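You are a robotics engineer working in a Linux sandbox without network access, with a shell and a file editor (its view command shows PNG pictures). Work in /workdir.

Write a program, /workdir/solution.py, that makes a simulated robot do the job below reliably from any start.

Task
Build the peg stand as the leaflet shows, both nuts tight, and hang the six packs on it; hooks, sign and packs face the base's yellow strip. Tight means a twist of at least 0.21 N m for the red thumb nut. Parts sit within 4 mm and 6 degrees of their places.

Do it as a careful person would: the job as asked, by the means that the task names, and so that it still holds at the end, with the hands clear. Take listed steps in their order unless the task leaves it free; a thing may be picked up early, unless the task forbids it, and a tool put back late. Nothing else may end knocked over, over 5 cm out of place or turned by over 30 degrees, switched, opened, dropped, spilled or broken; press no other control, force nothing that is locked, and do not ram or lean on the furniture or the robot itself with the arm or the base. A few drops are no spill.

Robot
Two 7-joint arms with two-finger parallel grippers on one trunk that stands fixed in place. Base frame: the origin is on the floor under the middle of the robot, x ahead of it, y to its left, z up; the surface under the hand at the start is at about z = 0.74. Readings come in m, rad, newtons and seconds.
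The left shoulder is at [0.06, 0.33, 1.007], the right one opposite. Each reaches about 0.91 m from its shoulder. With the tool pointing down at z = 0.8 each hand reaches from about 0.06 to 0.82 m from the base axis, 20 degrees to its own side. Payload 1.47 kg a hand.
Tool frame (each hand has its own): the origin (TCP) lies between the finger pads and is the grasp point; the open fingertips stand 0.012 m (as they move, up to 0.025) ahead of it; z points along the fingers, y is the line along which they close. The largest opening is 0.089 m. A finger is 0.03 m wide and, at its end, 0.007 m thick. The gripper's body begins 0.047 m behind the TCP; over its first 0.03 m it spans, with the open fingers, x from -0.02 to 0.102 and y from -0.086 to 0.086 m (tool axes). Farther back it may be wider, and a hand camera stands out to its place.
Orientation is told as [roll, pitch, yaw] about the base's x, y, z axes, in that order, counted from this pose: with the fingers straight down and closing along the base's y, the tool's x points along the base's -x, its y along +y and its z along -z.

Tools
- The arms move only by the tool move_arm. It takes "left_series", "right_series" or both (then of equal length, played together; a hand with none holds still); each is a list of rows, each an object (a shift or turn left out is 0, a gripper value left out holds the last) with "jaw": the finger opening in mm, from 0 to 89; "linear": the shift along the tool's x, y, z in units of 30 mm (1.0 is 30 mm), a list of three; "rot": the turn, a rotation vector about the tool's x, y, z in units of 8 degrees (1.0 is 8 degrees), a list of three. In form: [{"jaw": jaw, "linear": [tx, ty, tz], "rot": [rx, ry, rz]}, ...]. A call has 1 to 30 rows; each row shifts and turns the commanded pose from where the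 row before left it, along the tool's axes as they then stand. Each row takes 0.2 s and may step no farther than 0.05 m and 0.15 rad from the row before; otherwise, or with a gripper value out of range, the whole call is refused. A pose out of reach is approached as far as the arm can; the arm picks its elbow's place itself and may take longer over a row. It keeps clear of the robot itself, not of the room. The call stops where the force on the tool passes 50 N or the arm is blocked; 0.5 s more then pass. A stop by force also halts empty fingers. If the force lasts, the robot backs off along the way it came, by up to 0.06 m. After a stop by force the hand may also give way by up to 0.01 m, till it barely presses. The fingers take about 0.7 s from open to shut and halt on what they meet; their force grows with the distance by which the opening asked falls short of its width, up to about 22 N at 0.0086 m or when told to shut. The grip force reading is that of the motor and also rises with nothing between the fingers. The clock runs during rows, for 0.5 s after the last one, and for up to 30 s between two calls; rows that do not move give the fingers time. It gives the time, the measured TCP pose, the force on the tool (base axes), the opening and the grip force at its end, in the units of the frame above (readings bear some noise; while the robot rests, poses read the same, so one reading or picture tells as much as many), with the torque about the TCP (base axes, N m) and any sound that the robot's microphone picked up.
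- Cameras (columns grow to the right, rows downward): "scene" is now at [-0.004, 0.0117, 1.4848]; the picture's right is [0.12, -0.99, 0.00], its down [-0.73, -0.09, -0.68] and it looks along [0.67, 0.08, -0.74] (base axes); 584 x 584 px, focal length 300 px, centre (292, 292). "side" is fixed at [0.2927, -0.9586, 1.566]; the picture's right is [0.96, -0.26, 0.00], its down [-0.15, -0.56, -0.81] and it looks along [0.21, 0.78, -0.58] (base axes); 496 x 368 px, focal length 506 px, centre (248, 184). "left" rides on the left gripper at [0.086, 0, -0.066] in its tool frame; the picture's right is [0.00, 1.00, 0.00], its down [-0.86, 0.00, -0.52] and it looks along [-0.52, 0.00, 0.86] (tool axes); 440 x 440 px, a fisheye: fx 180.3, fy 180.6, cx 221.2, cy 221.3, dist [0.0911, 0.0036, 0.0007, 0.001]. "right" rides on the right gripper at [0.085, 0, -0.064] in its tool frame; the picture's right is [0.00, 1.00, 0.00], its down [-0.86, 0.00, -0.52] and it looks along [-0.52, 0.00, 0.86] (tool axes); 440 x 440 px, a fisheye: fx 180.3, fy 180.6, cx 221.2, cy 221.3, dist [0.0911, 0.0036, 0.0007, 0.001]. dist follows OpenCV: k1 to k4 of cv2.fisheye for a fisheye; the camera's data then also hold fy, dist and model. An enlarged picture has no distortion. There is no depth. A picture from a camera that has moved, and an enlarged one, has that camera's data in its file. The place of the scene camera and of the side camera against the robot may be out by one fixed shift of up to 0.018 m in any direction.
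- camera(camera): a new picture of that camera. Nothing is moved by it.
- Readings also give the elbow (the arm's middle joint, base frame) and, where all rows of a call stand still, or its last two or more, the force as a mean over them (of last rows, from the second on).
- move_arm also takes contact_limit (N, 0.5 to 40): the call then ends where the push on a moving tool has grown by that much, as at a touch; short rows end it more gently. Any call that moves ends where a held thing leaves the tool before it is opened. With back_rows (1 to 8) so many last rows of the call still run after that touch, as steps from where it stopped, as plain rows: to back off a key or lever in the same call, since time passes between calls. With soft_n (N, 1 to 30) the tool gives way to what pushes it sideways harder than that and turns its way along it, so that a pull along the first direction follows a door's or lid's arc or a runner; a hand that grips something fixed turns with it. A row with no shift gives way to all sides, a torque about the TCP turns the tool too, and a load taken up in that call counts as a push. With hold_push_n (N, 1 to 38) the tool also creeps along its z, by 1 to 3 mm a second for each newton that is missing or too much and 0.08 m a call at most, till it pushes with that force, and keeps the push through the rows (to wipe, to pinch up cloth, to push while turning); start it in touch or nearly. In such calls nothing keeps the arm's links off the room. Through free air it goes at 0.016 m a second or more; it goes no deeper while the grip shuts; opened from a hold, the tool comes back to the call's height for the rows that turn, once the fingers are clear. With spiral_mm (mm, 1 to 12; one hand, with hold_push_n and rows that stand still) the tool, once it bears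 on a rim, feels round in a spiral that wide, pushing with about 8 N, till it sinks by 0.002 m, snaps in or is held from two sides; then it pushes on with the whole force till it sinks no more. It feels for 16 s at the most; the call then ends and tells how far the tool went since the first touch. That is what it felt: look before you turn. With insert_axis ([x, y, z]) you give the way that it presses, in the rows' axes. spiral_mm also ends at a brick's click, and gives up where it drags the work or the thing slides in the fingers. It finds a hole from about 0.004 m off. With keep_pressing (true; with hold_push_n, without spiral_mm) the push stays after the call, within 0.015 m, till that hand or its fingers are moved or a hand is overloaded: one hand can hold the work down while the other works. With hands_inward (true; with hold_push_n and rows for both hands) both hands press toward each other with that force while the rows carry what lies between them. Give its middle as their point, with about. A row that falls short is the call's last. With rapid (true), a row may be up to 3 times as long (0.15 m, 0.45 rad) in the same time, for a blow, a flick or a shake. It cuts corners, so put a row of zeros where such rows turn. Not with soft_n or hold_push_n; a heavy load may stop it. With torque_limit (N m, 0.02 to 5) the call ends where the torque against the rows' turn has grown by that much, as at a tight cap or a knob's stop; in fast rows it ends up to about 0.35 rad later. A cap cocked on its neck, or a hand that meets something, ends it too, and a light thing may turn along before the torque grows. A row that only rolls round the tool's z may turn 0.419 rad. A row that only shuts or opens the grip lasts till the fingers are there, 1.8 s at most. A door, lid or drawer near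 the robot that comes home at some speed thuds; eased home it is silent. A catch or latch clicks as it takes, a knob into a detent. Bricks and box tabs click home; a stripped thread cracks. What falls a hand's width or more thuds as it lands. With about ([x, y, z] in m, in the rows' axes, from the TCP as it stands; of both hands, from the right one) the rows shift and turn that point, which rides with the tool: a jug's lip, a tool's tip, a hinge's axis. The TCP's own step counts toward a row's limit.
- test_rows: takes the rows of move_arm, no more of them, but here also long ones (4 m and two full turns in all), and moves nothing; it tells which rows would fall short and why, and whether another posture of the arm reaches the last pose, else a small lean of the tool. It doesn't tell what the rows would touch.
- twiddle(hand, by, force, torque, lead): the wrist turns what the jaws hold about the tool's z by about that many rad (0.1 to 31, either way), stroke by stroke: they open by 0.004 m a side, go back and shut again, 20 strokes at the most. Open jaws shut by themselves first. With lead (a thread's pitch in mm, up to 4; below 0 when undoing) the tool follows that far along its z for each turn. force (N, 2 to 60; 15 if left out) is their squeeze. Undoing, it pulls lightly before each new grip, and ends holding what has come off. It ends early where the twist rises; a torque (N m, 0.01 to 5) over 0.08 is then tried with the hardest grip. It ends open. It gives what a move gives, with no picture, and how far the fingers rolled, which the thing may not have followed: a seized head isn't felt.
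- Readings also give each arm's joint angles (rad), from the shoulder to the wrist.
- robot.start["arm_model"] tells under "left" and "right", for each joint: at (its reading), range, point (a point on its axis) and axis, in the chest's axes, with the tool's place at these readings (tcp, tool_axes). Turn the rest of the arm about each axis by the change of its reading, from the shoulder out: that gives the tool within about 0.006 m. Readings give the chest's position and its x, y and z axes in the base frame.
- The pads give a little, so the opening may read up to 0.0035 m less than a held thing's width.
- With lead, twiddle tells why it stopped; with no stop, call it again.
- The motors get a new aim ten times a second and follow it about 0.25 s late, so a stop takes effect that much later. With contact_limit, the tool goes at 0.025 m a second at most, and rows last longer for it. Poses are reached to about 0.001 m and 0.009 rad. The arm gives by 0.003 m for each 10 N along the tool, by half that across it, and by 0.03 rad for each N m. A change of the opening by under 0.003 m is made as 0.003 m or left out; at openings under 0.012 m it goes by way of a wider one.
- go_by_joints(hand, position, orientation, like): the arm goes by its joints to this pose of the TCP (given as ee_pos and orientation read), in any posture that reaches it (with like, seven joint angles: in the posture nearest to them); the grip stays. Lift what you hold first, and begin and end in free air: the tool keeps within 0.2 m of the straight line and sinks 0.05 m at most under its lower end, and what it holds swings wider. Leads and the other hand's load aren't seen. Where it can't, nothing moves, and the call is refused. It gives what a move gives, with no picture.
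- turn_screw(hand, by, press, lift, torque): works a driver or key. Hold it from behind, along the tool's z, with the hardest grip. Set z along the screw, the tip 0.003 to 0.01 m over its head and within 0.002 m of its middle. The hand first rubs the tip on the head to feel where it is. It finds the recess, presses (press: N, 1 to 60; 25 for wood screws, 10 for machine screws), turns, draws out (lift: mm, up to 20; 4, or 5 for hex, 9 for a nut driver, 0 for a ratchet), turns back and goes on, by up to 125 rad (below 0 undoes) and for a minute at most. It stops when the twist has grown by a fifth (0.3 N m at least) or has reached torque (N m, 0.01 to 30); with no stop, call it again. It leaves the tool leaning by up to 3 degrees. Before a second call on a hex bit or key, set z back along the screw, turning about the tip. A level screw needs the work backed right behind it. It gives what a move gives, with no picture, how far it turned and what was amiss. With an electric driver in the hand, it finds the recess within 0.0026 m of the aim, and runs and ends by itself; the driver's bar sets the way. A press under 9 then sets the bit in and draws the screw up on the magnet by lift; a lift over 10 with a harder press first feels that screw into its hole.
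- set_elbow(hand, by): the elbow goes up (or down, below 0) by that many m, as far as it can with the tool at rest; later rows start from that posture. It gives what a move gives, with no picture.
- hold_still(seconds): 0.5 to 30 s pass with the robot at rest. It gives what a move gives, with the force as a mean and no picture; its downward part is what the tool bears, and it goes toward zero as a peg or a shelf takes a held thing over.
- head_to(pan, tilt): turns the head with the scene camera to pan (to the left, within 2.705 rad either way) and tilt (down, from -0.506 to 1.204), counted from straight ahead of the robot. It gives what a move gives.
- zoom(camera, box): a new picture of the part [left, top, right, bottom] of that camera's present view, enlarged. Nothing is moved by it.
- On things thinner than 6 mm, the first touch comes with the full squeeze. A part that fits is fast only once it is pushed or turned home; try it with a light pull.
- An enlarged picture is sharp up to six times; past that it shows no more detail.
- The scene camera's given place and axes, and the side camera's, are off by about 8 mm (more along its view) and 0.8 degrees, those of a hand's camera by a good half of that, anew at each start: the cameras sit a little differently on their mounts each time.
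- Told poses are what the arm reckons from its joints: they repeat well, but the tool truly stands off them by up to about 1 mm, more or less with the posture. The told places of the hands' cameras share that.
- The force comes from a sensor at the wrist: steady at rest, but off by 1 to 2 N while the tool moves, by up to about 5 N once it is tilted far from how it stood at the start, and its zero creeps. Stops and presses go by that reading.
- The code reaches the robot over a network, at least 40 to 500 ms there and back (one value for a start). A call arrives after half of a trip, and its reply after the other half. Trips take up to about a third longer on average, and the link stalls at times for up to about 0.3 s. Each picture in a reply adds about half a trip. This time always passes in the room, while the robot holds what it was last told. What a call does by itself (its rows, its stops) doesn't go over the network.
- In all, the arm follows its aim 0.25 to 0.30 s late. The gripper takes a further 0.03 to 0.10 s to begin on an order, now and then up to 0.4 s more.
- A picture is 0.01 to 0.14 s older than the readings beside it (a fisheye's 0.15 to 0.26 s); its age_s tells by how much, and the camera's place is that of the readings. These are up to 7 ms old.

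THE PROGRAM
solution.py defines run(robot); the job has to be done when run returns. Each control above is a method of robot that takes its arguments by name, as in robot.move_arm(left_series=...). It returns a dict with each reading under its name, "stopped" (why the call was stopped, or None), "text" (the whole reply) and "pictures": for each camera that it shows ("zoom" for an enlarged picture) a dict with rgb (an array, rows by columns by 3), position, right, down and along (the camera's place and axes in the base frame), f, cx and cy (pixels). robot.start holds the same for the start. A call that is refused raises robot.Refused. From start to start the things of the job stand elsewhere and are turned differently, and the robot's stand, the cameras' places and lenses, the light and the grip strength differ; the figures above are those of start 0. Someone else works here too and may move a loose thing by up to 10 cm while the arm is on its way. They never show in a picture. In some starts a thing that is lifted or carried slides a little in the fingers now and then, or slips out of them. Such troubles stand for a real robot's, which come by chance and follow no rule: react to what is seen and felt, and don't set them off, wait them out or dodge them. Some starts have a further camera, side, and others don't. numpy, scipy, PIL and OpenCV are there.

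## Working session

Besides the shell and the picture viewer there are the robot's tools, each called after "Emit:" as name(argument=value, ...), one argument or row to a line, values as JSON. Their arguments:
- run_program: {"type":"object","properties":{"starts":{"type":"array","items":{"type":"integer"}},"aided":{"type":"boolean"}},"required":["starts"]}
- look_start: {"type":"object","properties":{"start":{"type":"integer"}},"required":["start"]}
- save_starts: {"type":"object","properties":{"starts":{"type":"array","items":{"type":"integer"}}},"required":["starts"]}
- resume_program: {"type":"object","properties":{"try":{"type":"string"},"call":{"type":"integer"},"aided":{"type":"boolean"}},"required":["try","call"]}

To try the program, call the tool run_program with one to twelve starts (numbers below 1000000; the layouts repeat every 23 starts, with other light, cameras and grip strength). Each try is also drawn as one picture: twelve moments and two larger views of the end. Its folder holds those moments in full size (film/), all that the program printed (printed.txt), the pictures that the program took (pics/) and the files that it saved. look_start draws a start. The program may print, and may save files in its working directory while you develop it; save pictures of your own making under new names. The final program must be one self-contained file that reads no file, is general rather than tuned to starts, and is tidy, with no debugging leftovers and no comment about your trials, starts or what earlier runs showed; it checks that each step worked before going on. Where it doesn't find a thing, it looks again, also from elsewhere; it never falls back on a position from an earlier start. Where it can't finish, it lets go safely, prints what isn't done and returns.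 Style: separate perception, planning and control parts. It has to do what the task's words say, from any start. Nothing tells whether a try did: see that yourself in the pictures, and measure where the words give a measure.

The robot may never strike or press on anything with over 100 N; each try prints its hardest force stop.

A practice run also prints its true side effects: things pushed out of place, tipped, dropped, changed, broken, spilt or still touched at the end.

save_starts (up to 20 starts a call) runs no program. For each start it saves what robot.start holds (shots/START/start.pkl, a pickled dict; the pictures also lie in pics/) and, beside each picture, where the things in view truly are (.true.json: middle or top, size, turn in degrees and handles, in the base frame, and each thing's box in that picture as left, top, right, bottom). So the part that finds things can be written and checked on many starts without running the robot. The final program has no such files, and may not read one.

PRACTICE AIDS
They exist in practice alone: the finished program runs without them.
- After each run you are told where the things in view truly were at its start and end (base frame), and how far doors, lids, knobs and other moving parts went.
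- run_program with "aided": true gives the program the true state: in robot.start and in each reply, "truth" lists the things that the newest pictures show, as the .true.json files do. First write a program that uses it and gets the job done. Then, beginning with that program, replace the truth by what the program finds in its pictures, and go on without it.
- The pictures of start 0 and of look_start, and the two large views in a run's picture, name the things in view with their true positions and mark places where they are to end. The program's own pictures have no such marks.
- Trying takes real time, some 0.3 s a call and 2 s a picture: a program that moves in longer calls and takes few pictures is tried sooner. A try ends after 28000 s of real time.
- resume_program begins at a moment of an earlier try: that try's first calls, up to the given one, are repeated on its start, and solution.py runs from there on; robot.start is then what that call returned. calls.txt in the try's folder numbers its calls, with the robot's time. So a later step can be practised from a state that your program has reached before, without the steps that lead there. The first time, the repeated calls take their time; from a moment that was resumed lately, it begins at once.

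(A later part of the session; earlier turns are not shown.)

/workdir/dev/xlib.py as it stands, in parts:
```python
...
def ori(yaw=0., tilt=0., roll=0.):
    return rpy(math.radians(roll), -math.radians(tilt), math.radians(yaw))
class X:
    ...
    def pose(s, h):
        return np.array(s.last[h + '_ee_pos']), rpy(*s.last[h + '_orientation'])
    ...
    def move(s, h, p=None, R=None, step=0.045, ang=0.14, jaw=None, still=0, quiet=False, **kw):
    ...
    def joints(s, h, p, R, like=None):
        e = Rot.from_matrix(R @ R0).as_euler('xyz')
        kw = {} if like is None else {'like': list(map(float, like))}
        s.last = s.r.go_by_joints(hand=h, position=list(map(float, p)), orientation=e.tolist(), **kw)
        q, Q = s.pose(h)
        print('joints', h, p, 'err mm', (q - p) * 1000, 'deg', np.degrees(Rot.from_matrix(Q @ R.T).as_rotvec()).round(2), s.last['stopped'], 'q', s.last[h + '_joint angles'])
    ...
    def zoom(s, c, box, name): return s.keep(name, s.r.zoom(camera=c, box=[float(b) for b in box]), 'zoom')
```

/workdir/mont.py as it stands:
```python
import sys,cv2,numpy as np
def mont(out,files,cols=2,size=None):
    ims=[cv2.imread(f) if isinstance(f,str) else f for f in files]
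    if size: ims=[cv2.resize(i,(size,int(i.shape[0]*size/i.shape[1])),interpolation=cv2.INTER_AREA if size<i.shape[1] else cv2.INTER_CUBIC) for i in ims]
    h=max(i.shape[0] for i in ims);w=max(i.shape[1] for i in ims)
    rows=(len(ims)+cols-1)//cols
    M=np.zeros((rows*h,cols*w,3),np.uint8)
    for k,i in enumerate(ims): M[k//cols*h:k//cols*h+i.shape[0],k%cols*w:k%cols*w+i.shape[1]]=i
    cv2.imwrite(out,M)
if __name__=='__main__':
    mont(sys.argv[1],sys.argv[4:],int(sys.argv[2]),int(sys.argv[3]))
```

Emit:
run_program(
  starts=[0],
  aided=true,
)

```text
start 0: the program ran to its end; ended at 36 s after 34 calls; force stops 0; side effects: none; picture: runs/004_start0/film.png
truly, at the start (base frame, m): peg stand base middle [0.657, 0.067, 0.762], turned -90.0 degrees; white post middle [0.789, 0.428, 0.842], turned -92.0 degrees; white post middle [0.785, 0.338, 0.842], turned -92.0 degrees; cross bar middle [0.499, 0.082, 0.748], turned -96.0 degrees; header sign middle [0.786, 0.082, 0.766], turned -87.0 degrees; peg hook middle [0.679, 0.447, 0.775], turned -92.0 degrees; green hand wipes pack middle [0.578, -0.246, 0.798], turned -64.0 degrees; green hand wipes pack middle [0.733, -0.274, 0.798], turned -69.0 degrees; peg hook middle [0.677, 0.387, 0.775], turned -92.0 degrees; pink face wipes pack middle [0.615, -0.328, 0.798], turned -64.0 degrees; pink face wipes pack middle [0.637, -0.219, 0.798], turned -69.0 degrees; peg hook middle [0.675, 0.327, 0.775], turned -92.0 degrees; blue lens wipes pack middle [0.696, -0.192, 0.798], turned -64.0 degrees; blue lens wipes pack middle [0.674, -0.301, 0.798], turned -69.0 degrees; red thumb nut middle [0.594, 0.279, 0.748], turned -105.0 degrees; red thumb nut middle [0.48, 0.487, 0.748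], turned 41.0 degrees
truly, at the end (base frame, m): peg stand base middle [0.657, 0.067, 0.762], turned -90.0 degrees; white post middle [0.789, 0.428, 0.842], turned -92.0 degrees; white post middle [0.785, 0.338, 0.842], turned -92.0 degrees; cross bar middle [0.499, 0.082, 0.748], turned -96.0 degrees; header sign middle [0.786, 0.082, 0.766], turned -87.0 degrees; peg hook middle [0.679, 0.447, 0.775], turned -92.0 degrees; green hand wipes pack middle [0.578, -0.246, 0.798], turned -64.0 degrees; green hand wipes pack middle [0.733, -0.274, 0.798], turned -69.0 degrees; peg hook middle [0.677, 0.387, 0.775], turned -92.0 degrees; pink face wipes pack middle [0.615, -0.328, 0.798], turned -64.0 degrees; pink face wipes pack middle [0.637, -0.219, 0.798], turned -69.0 degrees; peg hook middle [0.675, 0.327, 0.775], turned -92.0 degrees; blue lens wipes pack middle [0.696, -0.192, 0.798], turned -64.0 degrees; blue lens wipes pack middle [0.674, -0.301, 0.798], turned -69.0 degrees; red thumb nut middle [0.594, 0.279, 0.748], turned -105.0 degrees; red thumb nut middle [0.48, 0.487, 0.748], turned 41.0 degrees
force: [0.1, 0.1, 0.0]
left_ft_torque: [-0.01, 0.01, 0.0]
left_grip_width: 0.03
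left_finger_force: 0.1
left_joint angles: [-0.34, -0.311, 0.25, 2.108, 0.073, 1.335, -1.689]
left_elbow: [0.0249, 0.3039, 1.302]
right_ee_pos: [0.405, -0.2236, 1.0873]
right_orientation: [0.0, 0.0, 0.002]
right_wrist_force: [0.1, -0.1, 0.1]
right_ft_torque: [0.02, 0.0, -0.01]
right_grip_width: 0.0887
right_finger_force: 0.0
right_joint angles: [1.381, -0.628, -0.77, 2.061, -0.421, 1.562, -2.423]
right_elbow: [0.0689, -0.4761, 1.2661]
chest position: [0.0001, 0.0, 1.0071]
chest axes: [[1.0, 0.0, 0.0], [0.0, 1.0, 0.0], [0.0, 0.0, 1.0]]
head pan, tilt: [-0.002, 0.902]
move left [0.4504 0.3503 1.0502] err mm [-0.3 -1.  -0.3] deg [-0.11 -0.11  0.09] None F [0.1, 0.1, 0.0] w 0.03 q [-0.565, -0.337, 0.436, 2.11, 0.147, 1.34, -0.182]
move left [0.4501 0.3493 1.0499] err mm [ 0.   1.  -0.2] deg [-0.   -0.23 -0.18] None F [0.1, 0.2, -0.3] w 0.03 q [-0.817, -0.391, 0.637, 2.107, 0.236, 1.358, 1.302]
move left [0.4501 0.3503 1.0497] err mm [-0.3 -1.   0.1] deg [-0.07  0.15  0.23] None F [0.0, 0.2, 0.0] w 0.03 q [-1.063, -0.48, 0.819, 2.096, 0.349, 1.4, 2.428]
move left [0.4498 0.3493 1.0498] err mm [0.5 0.9 0.8] deg [-0.13  0.09 -0.2 ] None F [-0.3, 0.2, 0.1] w 0.03 q [-1.192, -0.546, 0.894, 2.086, 0.422, 1.435, 2.876]
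move left [0.4503 0.3502 1.0506] err mm [-0.3 -0.1 -0.4] deg [-0.01 -0.16 -0.01] None F [0.2, 0.2, 0.4] w 0.03 q [-1.648, -0.997, 1.005, 2.04, 0.801, 1.726, 3.058]
move right [ 0.5  -0.3   1.05] err mm [ 0.4 -0.5  0.6] deg [-0.    0.23  0.06] None F [-0.1, 0.5, 0.1] w 0.0887 q [1.517, -0.483, -1.187, 1.918, -0.447, 1.435, -2.704]
move right [ 0.5  -0.3   1.05] err mm [-0.5 -0.2 -0.4] deg [ 0.13 -0.2  -0.18] None F [0.1, 0.1, -0.1] w 0.0887 q [1.611, -0.62, -1.194, 1.916, -0.571, 1.491, -2.946]
move right [ 0.5  -0.3   1.05] err mm [ 0.1  0.6 -0.6] deg [-0.1  -0.24  0.34] None F [0.2, -0.3, -0.4] w 0.0887 q [1.854, -0.997, -1.127, 1.871, -0.887, 1.754, -3.063]
move right [ 0.5  -0.3   1.05] err mm [-0.6  0.1  0.2] deg [-0.21 -0.06 -0.18] None F [-0.2, 0.1, -0.4] w 0.0887 q [1.536, -1.372, -0.991, 2.283, -1.089, 1.333, -3.023]
move right [ 0.5  -0.3   1.05] err mm [ 0.9 -0.3  0.6] deg [ 0.25  0.26 -0.49] None F [0.0, 0.0, 0.2] w 0.0887 q [1.461, -1.101, -0.927, 2.356, -1.196, 1.295, -2.229]
move right [ 0.5  -0.3   1.05] err mm [-0.3  0.4 -0.3] deg [-0.2  -0.01  0.21] None F [-0.1, -0.2, -0.6] w 0.0887 q [1.489, -0.728, -0.911, 2.238, -1.091, 1.419, -1.557]
29.851711988449097
```

```bash
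cd /workdir; cut -c1-420 runs/004_start0/printed.txt | grep -v '^right_\|^left_\|^chest' | head -50; cd runs/004_start0; python3 ../../mont.py /tmp/a.png 3 0 za.png zb.png zc.png shut.png zd.png ze.png; python3 -c "
import pickle
for n in 'za zb zc ze'.split():
    p=pickle.load(open(n+'.pkl','rb')); print(n,{k:p[k] for k in ['f','cx','cy','along','right']})"
```

```text
[{'name': 'peg stand base', 'centre': [0.657, 0.067, 0.762], 'size': [0.3, 0.14, 0.044], 'yaw': -90.0, 'tilt': 0, 'foot_top_z': [0.74, 0.784]}, {'name': 'white post', 'centre': [0.789, 0.428, 0.842], 'size': [0.016, 0.016, 0.181], 'yaw': -92.0, 'tilt': 0, 'foot_top_z': [0.752, 0.933]}, {'name': 'white post', 'centre': [0.785, 0.338, 0.842], 'size': [0.016, 0.016, 0.181], 'yaw': -92.0, 'tilt': 0, 'foot_top_z': [0.752,
move left [0.45 0.25 1.05] err mm [ 0.   0.3 -0.1] deg [-0.06  0.    0.  ] None F [-0.1, 0.1, 0.4] w 0.0887 q [0.613, -0.297, -0.356, 2.086, -0.103, 1.335, -2.847]
dict_keys(['stopped', 'text', 'clock', 'left_ee_pos', 'left_orientation', 'left_wrist_force', 'left_ft_torque', 'left_grip_width', 'left_finger_force', 'left_joint angles', 'left_elbow', 'right_ee_pos', 'right_orientation', 'right_wrist_force', 'right_ft_torque', 'right_grip_width', 'right_finger_force', 'right_joint angles', 'right_elbow', "left joints allow a turn about the tool's z of", 'chest position', 'chest ax
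left joints allow a turn about the tool's z of: [0.175, -6.109]
head pan, tilt: [0.119, 0.826] 0.7848546504974365
dict_keys(['stopped', 'text', 'taken', 'truth', 'pictures']) taken 1.4615442752838135
[0.45   0.2499 1.0499] [0.0, 0.0, 0.0]
[0.45   0.2499 1.0499] [0.0, 0.0, 0.0]
[0.45   0.2499 1.0499] [0.0, 0.0, 0.0]
[0.45   0.2499 1.0499] [0.0, 0.0, 0.0]
[0.45   0.2499 1.0499] [0.0, 0.0, 0.0]
[0.45   0.2499 1.0499] [0.0, 0.0, 0.0]
[0.4498 0.2498 1.0487] [0.0, 0.0, 0.0]
[0.4499 0.2498 1.0488] [0.0, 0.0, 0.0]
{'stopped': None, 'text': 'left hand would fall short: row 1 (row 1: joint 7 at its end (1 is at the shoulder); short by 0.188 m and 0.0 rad; no clear posture reaches the last pose from here)', 'left hand would fall short': 'row 1 (row 1: joint 7 at its end (1 is at the shoulder); short by 0.188 m and 0.0 rad; no clear posture reaches the last pose from here)', 'truth': [{'name': 'peg stand base', 'centre': [0.657, 0
left hand would fall short: row 1 (row 1: the arm would meet the robot's body; short by 0.0 m and 0.105 rad; another posture of the arm reaches the last pose)
every row is in reach
jaw left 0 0.0 17.8 F [0.1, -0.2, 0.2] None
jaw left 30 0.03 0.1 F [0.0, 0.3, 0.0] None
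clock: 13.7
head pan, tilt: [-0.002, 0.902] dict_keys([])
joints left [0.45 0.35 1.05] err mm [0.4 0.3 0.2] deg [0.23 0.   0.13] None q [-0.34, -0.311, 0.25, 2.108, 0.073, 1.335, -1.689]
clock: 15.8
head pan, tilt: [-0.002, 0.902]
move left [0.4504 0.3503 1.0502] err mm [-0.3 -1.  -0.3] deg [-0.11 -0.11  0.09] None F [0.1, 0.1, 0.0] w 0.03 q [-0.565, -0.337, 0.436, 2.11, 0.147, 1.34, -0.182]
move left [0.4501 0.3493 1.0499] err mm [ 0.   1.  -0.2] deg [-0.   -0.23 -0.18] None F [0.1, 0.2, -0.3] w 0.03 q [-0.817, -0.391, 0.637, 2.107, 0.236, 1.358, 1.302]
move left [0.4501 0.3503 1.0497] err mm [-0.3 -1.   0.1] deg [-0.07  0.15  0.23] None F [0.0, 0.2, 0.0] w 0.03 q [-1.063, -0.48, 0.819, 2.096, 0.349, 1.4, 2.428]
move left [0.4498 0.3493 1.0498] err mm [0.5 0.9 0.8] deg [-0.13  0.09 -0.2 ] None F [-0.3, 0.2, 0.1] w 0.03 q [-1.192, -0.546, 0.894, 2.086, 0.422, 1.435, 2.876]
move left [0.4503 0.3502 1.0506] err mm [-0.3 -0.1 -0.4] deg [-0.01 -0.16 -0.01] None F [0.2, 0.2, 0.4] w 0.03 q [-1.648, -0.997, 1.005, 2.04, 0.801, 1.726, 3.058]
move right [ 0.5  -0.3   1.05] err mm [ 0.4 -0.5  0.6] deg [-0.    0.23  0.06] None F [-0.1, 0.5, 0.1] w 0.0887 q [1.517, -0.483, -1.187, 1.918, -0.447, 1.435, -2.704]
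move right [ 0.5  -0.3   1.05] err mm [-0.5 -0.2 -0.4] deg [ 0.13 -0.2  -0.18] None F [0.1, 0.1, -0.1] w 0.0887 q [1.611, -0.62, -1.194, 1.916, -0.571, 1.491, -2.946]
move right [ 0.5  -0.3   1.05] err mm [ 0.1  0.6 -0.6] deg [-0.1  -0.24  0.34] None F [0.2, -0.3, -0.4] w 0.0887 q [1.854, -0.997, -1.127, 1.871, -0.887, 1.754, -3.063]
move right [ 0.5  -0.3   1.05] err mm [-0.6  0.1  0.2] deg [-0.21 -0.06 -0.18] None F [-0.2, 0.1, -0.4] w 0.0887 q [1.536, -1.372, -0.991, 2.283, -1.089, 1.333, -3.023]
move right [ 0.5  -0.3   1.05] err mm [ 0.9 -0.3  0.6] deg [ 0.25  0.26 -0.49] None F [0.0, 0.0, 0.2] w 0.0887 q [1.461, -1.101, -0.927, 2.356, -1.196, 1.295, -2.229]
move right [ 0.5  -0.3   1.05] err mm [-0.3  0.4 -0.3] deg [-0.2  -0.01  0.21] None F [-0.1, -0.2, -0.6] w 0.0887 q [1.489, -0.728, -0.911, 2.238, -1.091, 1.419, -1.557]
29.851711988449097
za {'f': 258.0, 'cx': 222.7, 'cy': 222.9, 'along': array([ 5.177e-01,  3.000e-04, -8.556e-01]), 'right': array([4.e-04, 1.e+00, 6.e-04])}
zb {'f': 102.6, 'cx': 219.8, 'cy': 219.8, 'along': array([ 5.177e-01,  3.000e-04, -8.556e-01]), 'right': array([4.e-04, 1.e+00, 6.e-04])}
zc {'f': 954.0, 'cx': 226.6, 'cy': 116.0, 'along': array([ 5.176e-01,  3.000e-04, -8.556e-01]), 'right': array([5.e-04, 1.e+00, 6.e-04])}
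ze {'f': 419.7, 'cx': 223.5, 'cy': 107.6, 'along': array([ 5.177e-01,  3.000e-04, -8.556e-01]), 'right': array([5.e-04, 1.e+00, 6.e-04])}
```

View /tmp/a.png

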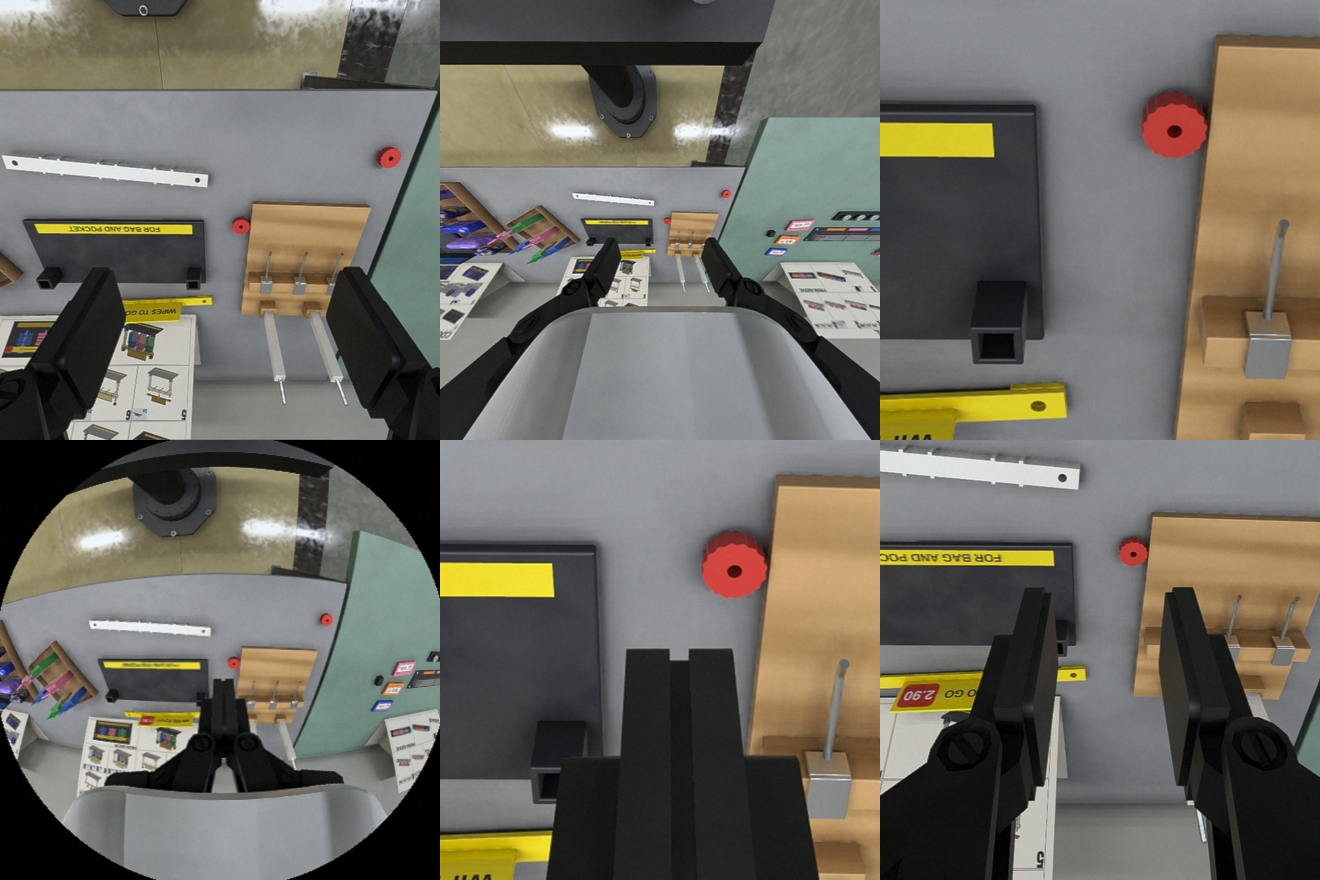

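```bash
cd /workdir; cat >> dev/xlib.py <<'E'

def unit(v): return np.asarray(v, float) / np.linalg.norm(v)
def rot(v): return Rot.from_rotvec(v).as_matrix()
class Kin:
    def __init__(s, start, h):
        m = start['arm_model'][h]; c = np.array(start['chest position'])
        s.at = np.array(m['at']); s.lo, s.hi = np.array(m['range']).T
        s.pt = np.array(m['point']) + c; s.ax = np.array([unit(a) for a in m['axis']])
        s.tcp = np.array(m['tcp']) + c
        s.R = Rot.from_matrix(np.array(m['tool_axes']).T).as_matrix()
    def fk(s, q):
        R = np.eye(3); t = np.zeros(3); P = []; A = []
        Rs = rot(s.ax * (q - s.at)[:, None])
        for i in range(7):
            P.append(R @ s.pt[i] + t); A.append(R @ s.ax[i])
            t = R @ (s.pt[i] - Rs[i] @ s.pt[i]) + t; R = R @ Rs[i]
        return R @ s.tcp + t, R @ s.R, np.array(P), np.array(A)
    def ik(s, p, R, q):
        q = np.array(q, float)
        for it in range(60):
            t, Q, P, A = s.fk(q)
            e = np.r_[p - t, 0.3 * Rot.from_matrix(R @ Q.T).as_rotvec()]
            if np.linalg.norm(e) < 2e-4: return q
            J = np.vstack([np.cross(A, t - P).T, 0.3 * A.T])
            dq = J.T @ np.linalg.solve(J @ J.T + 1e-4 * np.eye(6), e)
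            q = np.clip(q + dq * min(1, 0.4 / np.abs(dq).max()), s.lo + .05, s.hi - .05)
        return None
CAMP = np.array([0.086, 0, -0.066]); CAMA = unit([-0.517, 0, 0.856])
def aim(target, dist, yaw, tilt, off=(0, 0)):
    """tool pose such that target is seen dist away, off = (right, up) tangent in picture"""
    R = ori(yaw, tilt); down = np.array([-0.856, 0, -0.517])
    d = unit(CAMA + off[0] * np.array([0, 1, 0]) - off[1] * down)
    return np.array(target) - R @ (CAMP + dist * d), R
def boxat(off, half):
    th = math.atan(math.hypot(*off)); r = 180.3 * th * (1 + .0911 * th * th) / max(1e-9, math.hypot(*off))
    u, v = 221 + r * off[0], 221 - r * off[1]
    return [u - half, v - half, u + half, v + half]
E
cat > dev/e2.py <<'E'
import sys
def run(robot):
    sys.stdout = open('log.txt', 'w')
    x = X(robot)
    def shot(h, name, target, dist, yaw, tilt, half, off=(0, 0.25)):
        p, R = aim(target, dist, yaw, tilt, off)
        cur = x.pose(h)[0]
        x.move(h, [cur[0], cur[1], max(cur[2], 1.0)], quiet=True)
        try:
            x.joints(h, np.array([p[0], p[1], max(p[2], 1.0)]), R)
        except Exception as e:
            print(name, 'refused', e); return
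        x.move(h, p, R)
        x.zoom(h, boxat(off, half), name)
    x.move('right', [0.35, -0.5, 1.1])
    base = [0.62, 0.067, 0.75]
    for i, (yaw, tilt, d, off) in enumerate([(10, 0, .36, (0, .25)), (60, 0, .36, (0, .25)), (-50, 0, .36, (0, .25)), (10, 25, .42, (0, .25)), (30, -20, .36, (0, .25)), (120, -20, .36, (0, .25)), (180, -25, .36, (0, .25)), (0,-10,.36,(0.3,0.5))]):
        shot('left', 'cal%d' % i, base, d, yaw, tilt, 90, off)
    shot('left', 'sock0', [0.705, 0.197, 0.775], 0.2, 10, -20, 37)
    shot('left', 'sock1', [0.705, 0.197, 0.775], 0.2, 60, 10, 37)
    shot('left', 'bar0', [0.51, 0.19, 0.75], 0.17, 20, -20, 50)
    shot('left', 'bar1', [0.51, 0.19, 0.75], 0.17, 30, 20, 50)
    shot('left', 'bar2', [0.499, 0.082, 0.75], 0.17, 10, -20, 50)
    shot('left', 'nut0', [0.48, 0.487, 0.75], 0.16, 40, -20, 37)
    shot('left', 'nut1', [0.48, 0.487, 0.75], 0.16, 40, 25, 37)
    shot('left', 'hook0', [0.675, 0.327, 0.775], 0.19, 20, -10, 55)
    shot('left', 'hook1', [0.675, 0.327, 0.775], 0.19, 80, 20, 55)
    shot('left', 'hook2', [0.675, 0.327, 0.775], 0.19, 15, 30, 55)
    shot('left', 'post0', [0.785, 0.338, 0.90], 0.2, 15, 30, 50)
    shot('left', 'post1', [0.785, 0.338, 0.90], 0.2, 60, 30, 50)
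    shot('left', 'post2', [0.785, 0.338, 0.78], 0.26, 30, 30, 37)
    shot('left', 'sign0', [0.78, 0.19, 0.75], 0.24, 20, 10, 45)
    shot('left', 'sign1', [0.78, 0.19, 0.75], 0.24, 30, 35, 45)
    shot('left', 'sign2', [0.786, 0.082, 0.75], 0.32, 0, 20, 90)
    x.move('left', [0.45, 0.4, 1.1], ori(40))
    for i, (yaw, tilt, d, off) in enumerate([(0, 0, .36, (0, .25)), (-60, 0, .36, (0, .25)), (50, 0, .36, (0, .25)), (10, 25, .42, (0, .25)), (-30, -20, .36, (0, .25)), (-120, -20, .36, (0, .25))]):
        shot('right', 'calr%d' % i, base, d, yaw, tilt, 90, off)
    shot('right', 'pack0', [0.578, -0.246, 0.81], 0.24, 10, 35, 60)
    shot('right', 'pack1', [0.578, -0.246, 0.81], 0.24, -50, 35, 60)
    shot('right', 'pack2', [0.578, -0.246, 0.84], 0.2, -10, -10, 50)
    shot('right', 'pack3', [0.655, -0.26, 0.82], 0.3, 0, 0, 90)
    sys.stdout.flush()
E
cat dev/xlib.py dev/e2.py > solution.py
```

```text
(no output)
```

Emit:
run_program(
  starts=[0],
)

```text
start 0: the program ran to its end; ended at 153 s after 124 calls; force stops 0; side effects: none; picture: runs/005_start0/film.png
truly, at the start (base frame, m): peg stand base middle [0.657, 0.067, 0.762], turned -90.0 degrees; white post middle [0.789, 0.428, 0.842], turned -92.0 degrees; white post middle [0.785, 0.338, 0.842], turned -92.0 degrees; cross bar middle [0.499, 0.082, 0.748], turned -96.0 degrees; header sign middle [0.786, 0.082, 0.766], turned -87.0 degrees; peg hook middle [0.679, 0.447, 0.775], turned -92.0 degrees; green hand wipes pack middle [0.578, -0.246, 0.798], turned -64.0 degrees; green hand wipes pack middle [0.733, -0.274, 0.798], turned -69.0 degrees; peg hook middle [0.677, 0.387, 0.775], turned -92.0 degrees; pink face wipes pack middle [0.615, -0.328, 0.798], turned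 -64.0 degrees; pink face wipes pack middle [0.637, -0.219, 0.798], turned -69.0 degrees; peg hook middle [0.675, 0.327, 0.775], turned -92.0 degrees; blue lens wipes pack middle [0.696, -0.192, 0.798], turned -64.0 degrees; blue lens wipes pack middle [0.674, -0.301, 0.798], turned -69.0 degrees; red thumb nut middle [0.594, 0.279, 0.748], turned -105.0 degrees; red thumb nut middle [0.48, 0.487, 0.748], turned 41.0 degrees
truly, at the end (base frame, m): peg stand base middle [0.657, 0.067, 0.762], turned -90.0 degrees; white post middle [0.789, 0.428, 0.842], turned -92.0 degrees; white post middle [0.785, 0.338, 0.842], turned -92.0 degrees; cross bar middle [0.499, 0.082, 0.748], turned -96.0 degrees; header sign middle [0.786, 0.082, 0.766], turned -87.0 degrees; peg hook middle [0.679, 0.447, 0.775], turned -92.0 degrees; green hand wipes pack middle [0.578, -0.246, 0.798], turned -64.0 degrees; green hand wipes pack middle [0.733, -0.274, 0.798], turned -69.0 degrees; peg hook middle [0.677, 0.387, 0.775], turned -92.0 degrees; pink face wipes pack middle [0.615, -0.328, 0.798], turned -64.0 degrees; pink face wipes pack middle [0.637, -0.219, 0.798], turned -69.0 degrees; peg hook middle [0.675, 0.327, 0.775], turned -92.0 degrees; blue lens wipes pack middle [0.696, -0.192, 0.798], turned -64.0 degrees; blue lens wipes pack middle [0.674, -0.301, 0.798], turned -69.0 degrees; red thumb nut middle [0.594, 0.279, 0.748], turned -105.0 degrees; red thumb nut middle [0.48, 0.487, 0.748], turned 41.0 degrees
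```

```bash
cd /workdir/runs/005_start0; grep -c . log.txt; grep refused log.txt | cut -c1-250; grep '^move' log.txt | cut -c1-110 | head -20; python3 ../../mont.py /tmp/a.png 4 0 sock0.png sock1.png bar0.png bar1.png nut0.png nut1.png hook0.png hook1.png hook2.png post0.png post1.png post2.png sign0.png sign1.png pack0.png pack1.png 2>&1 | tail -1; ls *.png | tr '\n' ' '
```

```text
63
cal4 refused it found no way there; nothing moved
cal7 refused it found no way there; nothing moved
sock0 refused it found no way there; nothing moved
hook0 refused it found no way there; nothing moved
calr0 refused it found no way there; nothing moved
calr1 refused it found no way there; nothing moved
calr4 refused it found no way there; nothing moved
move right [ 0.35 -0.5   1.1 ] err mm [-1.3 -0.7  0.3] deg [0.23 0.   0.  ] None F [-0.1, 0.2, 0.0] w 0.0887 q
move left [0.6005 0.0636 1.0281] err mm [-0.2803  0.1418 -0.0959] deg [ 0.07 -0.39  0.08] None F [-0.1, -0.1, 
move left [0.6101 0.0498 1.0281] err mm [-0.2896  0.1653  0.0041] deg [-0.06 -0.1  -0.01] None F [0.2, 0.1, -0
move left [0.6073 0.0822 1.0281] err mm [-0.0594  0.4164  0.2041] deg [-0.2   0.06  0.21] None F [-0.3, 0.3, -
move left [0.447  0.0365 1.0382] err mm [ 0.0439 -0.3877  0.5137] deg [0.24 0.12 0.2 ] None F [0.1, 0.2, 0.3] 
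move left [0.5818 0.1332 1.0181] err mm [ 0.0445 -0.0413  0.2963] deg [-0.15  0.04 -0.12] None F [0.2, -0.4, 0
move left [0.5204 0.067  1.0104] err mm [-0.7354  0.7    -0.2171] deg [-0.26 -0.32 -0.15] None F [0.6, 0.0, 0.
move left [0.7075 0.2014 0.903 ] err mm [-0.4314  0.2156 -0.5879] deg [-0.03 -0.11  0.08] None F [-0.2, 0.2, 0
move left [0.5728 0.2129 0.8283] err mm [ 0.2743 -1.0667  0.252 ] deg [ 0.06  0.14 -0.27] None F [-0.1, -0.1, 
move left [0.5107 0.1904 0.853 ] err mm [-1.0403  0.4726 -0.3933] deg [-0.02  0.26  0.12] None F [0.2, 0.3, 0.
move left [0.5648 0.0936 0.8283] err mm [-0.6419 -0.0097 -0.248 ] deg [-0.04  0.22  0.03] None F [-0.2, 0.7, -
move left [0.5308 0.5296 0.8184] err mm [ 0.3724 -0.1494 -0.3609] deg [-0.07  0.08  0.22] None F [0.1, 0.0, 0.
move left [0.4789 0.4861 0.8453] err mm [-0.3112  0.2136 -0.6555] deg [-0.    0.25 -0.05] None F [0.5, -0.1, 0
move left [0.6731 0.316  0.8939] err mm [-1.0538  0.7375 -0.7462] deg [-0.    0.    0.04] None F [0.1, 0.6, 0.
move left [0.6444 0.3188 0.8902] err mm [ 0.4124 -1.1974  0.4071] deg [-0.29  0.14 -0.25] None F [0.2, 0.2, 0.
move left [0.7473 0.3279 1.022 ] err mm [-0.2124  0.0984  0.1992] deg [ 0.07 -0.24 -0.1 ] None F [0.6, -0.3, 0
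move left [0.7655 0.3042 1.022 ] err mm [0.0085 0.0898 0.0992] deg [ 0.12 -0.18  0.05] None F [0.4, 0.4, -0.1]
move left [0.7131 0.2965 0.9428] err mm [ 0.6503 -0.1172  0.0516] deg [ 0.13 -0.02 -0.03] None F [0.3, -0.2, 0
move left [0.7676 0.1855 0.9136] err mm [0.8622 0.0995 1.3018] deg [ 0.01 -0.03 -0.29] None F [0.2, 0.0, -0.1]
move left [0.7098 0.1495 0.8927] err mm [ 0.0023 -0.4687  0.1895] deg [-0.14 -0.22 -0.26] None F [0.7, -0.1, 0
AttributeError: 'NoneType' object has no attribute 'shape'
bar0.png bar1.png bar2.png cal0.png cal1.png cal2.png cal3.png cal5.png cal6.png calr2.png calr3.png calr5.png film.png hook1.png hook2.png nut0.png nut1.png pack0.png pack1.png pack2.png pack3.png post0.png post1.png post2.png sign0.png sign1.png sign2.png sock1.png 
```

View /tmp/a.png

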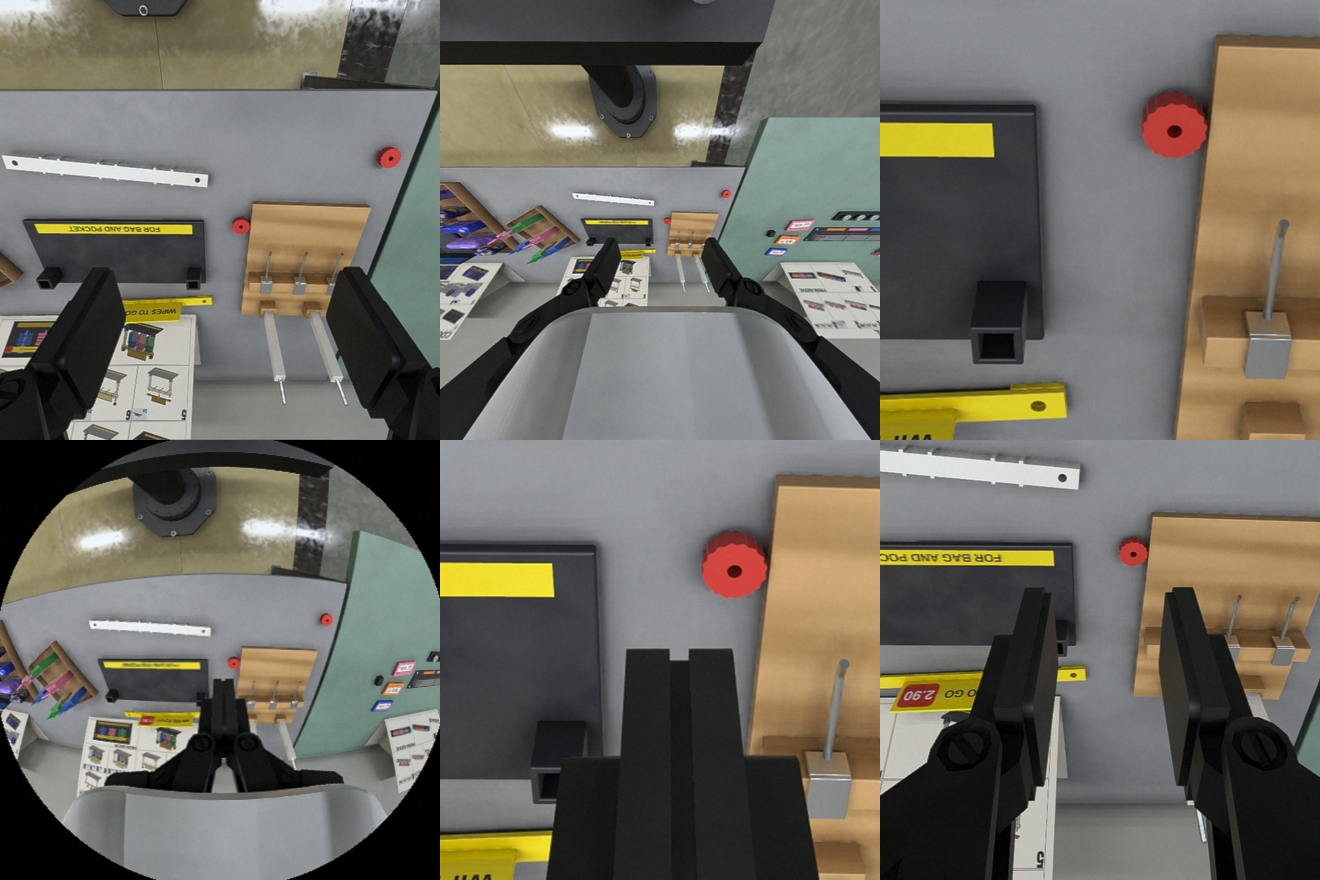

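```bash
cd /workdir/runs/005_start0; python3 ../../mont.py /tmp/a.png 4 0 sock1.png bar0.png bar1.png bar2.png nut0.png nut1.png hook1.png hook2.png post0.png post1.png post2.png sign0.png sign1.png pack0.png pack1.png pack2.png
```

```text
(no output)
```

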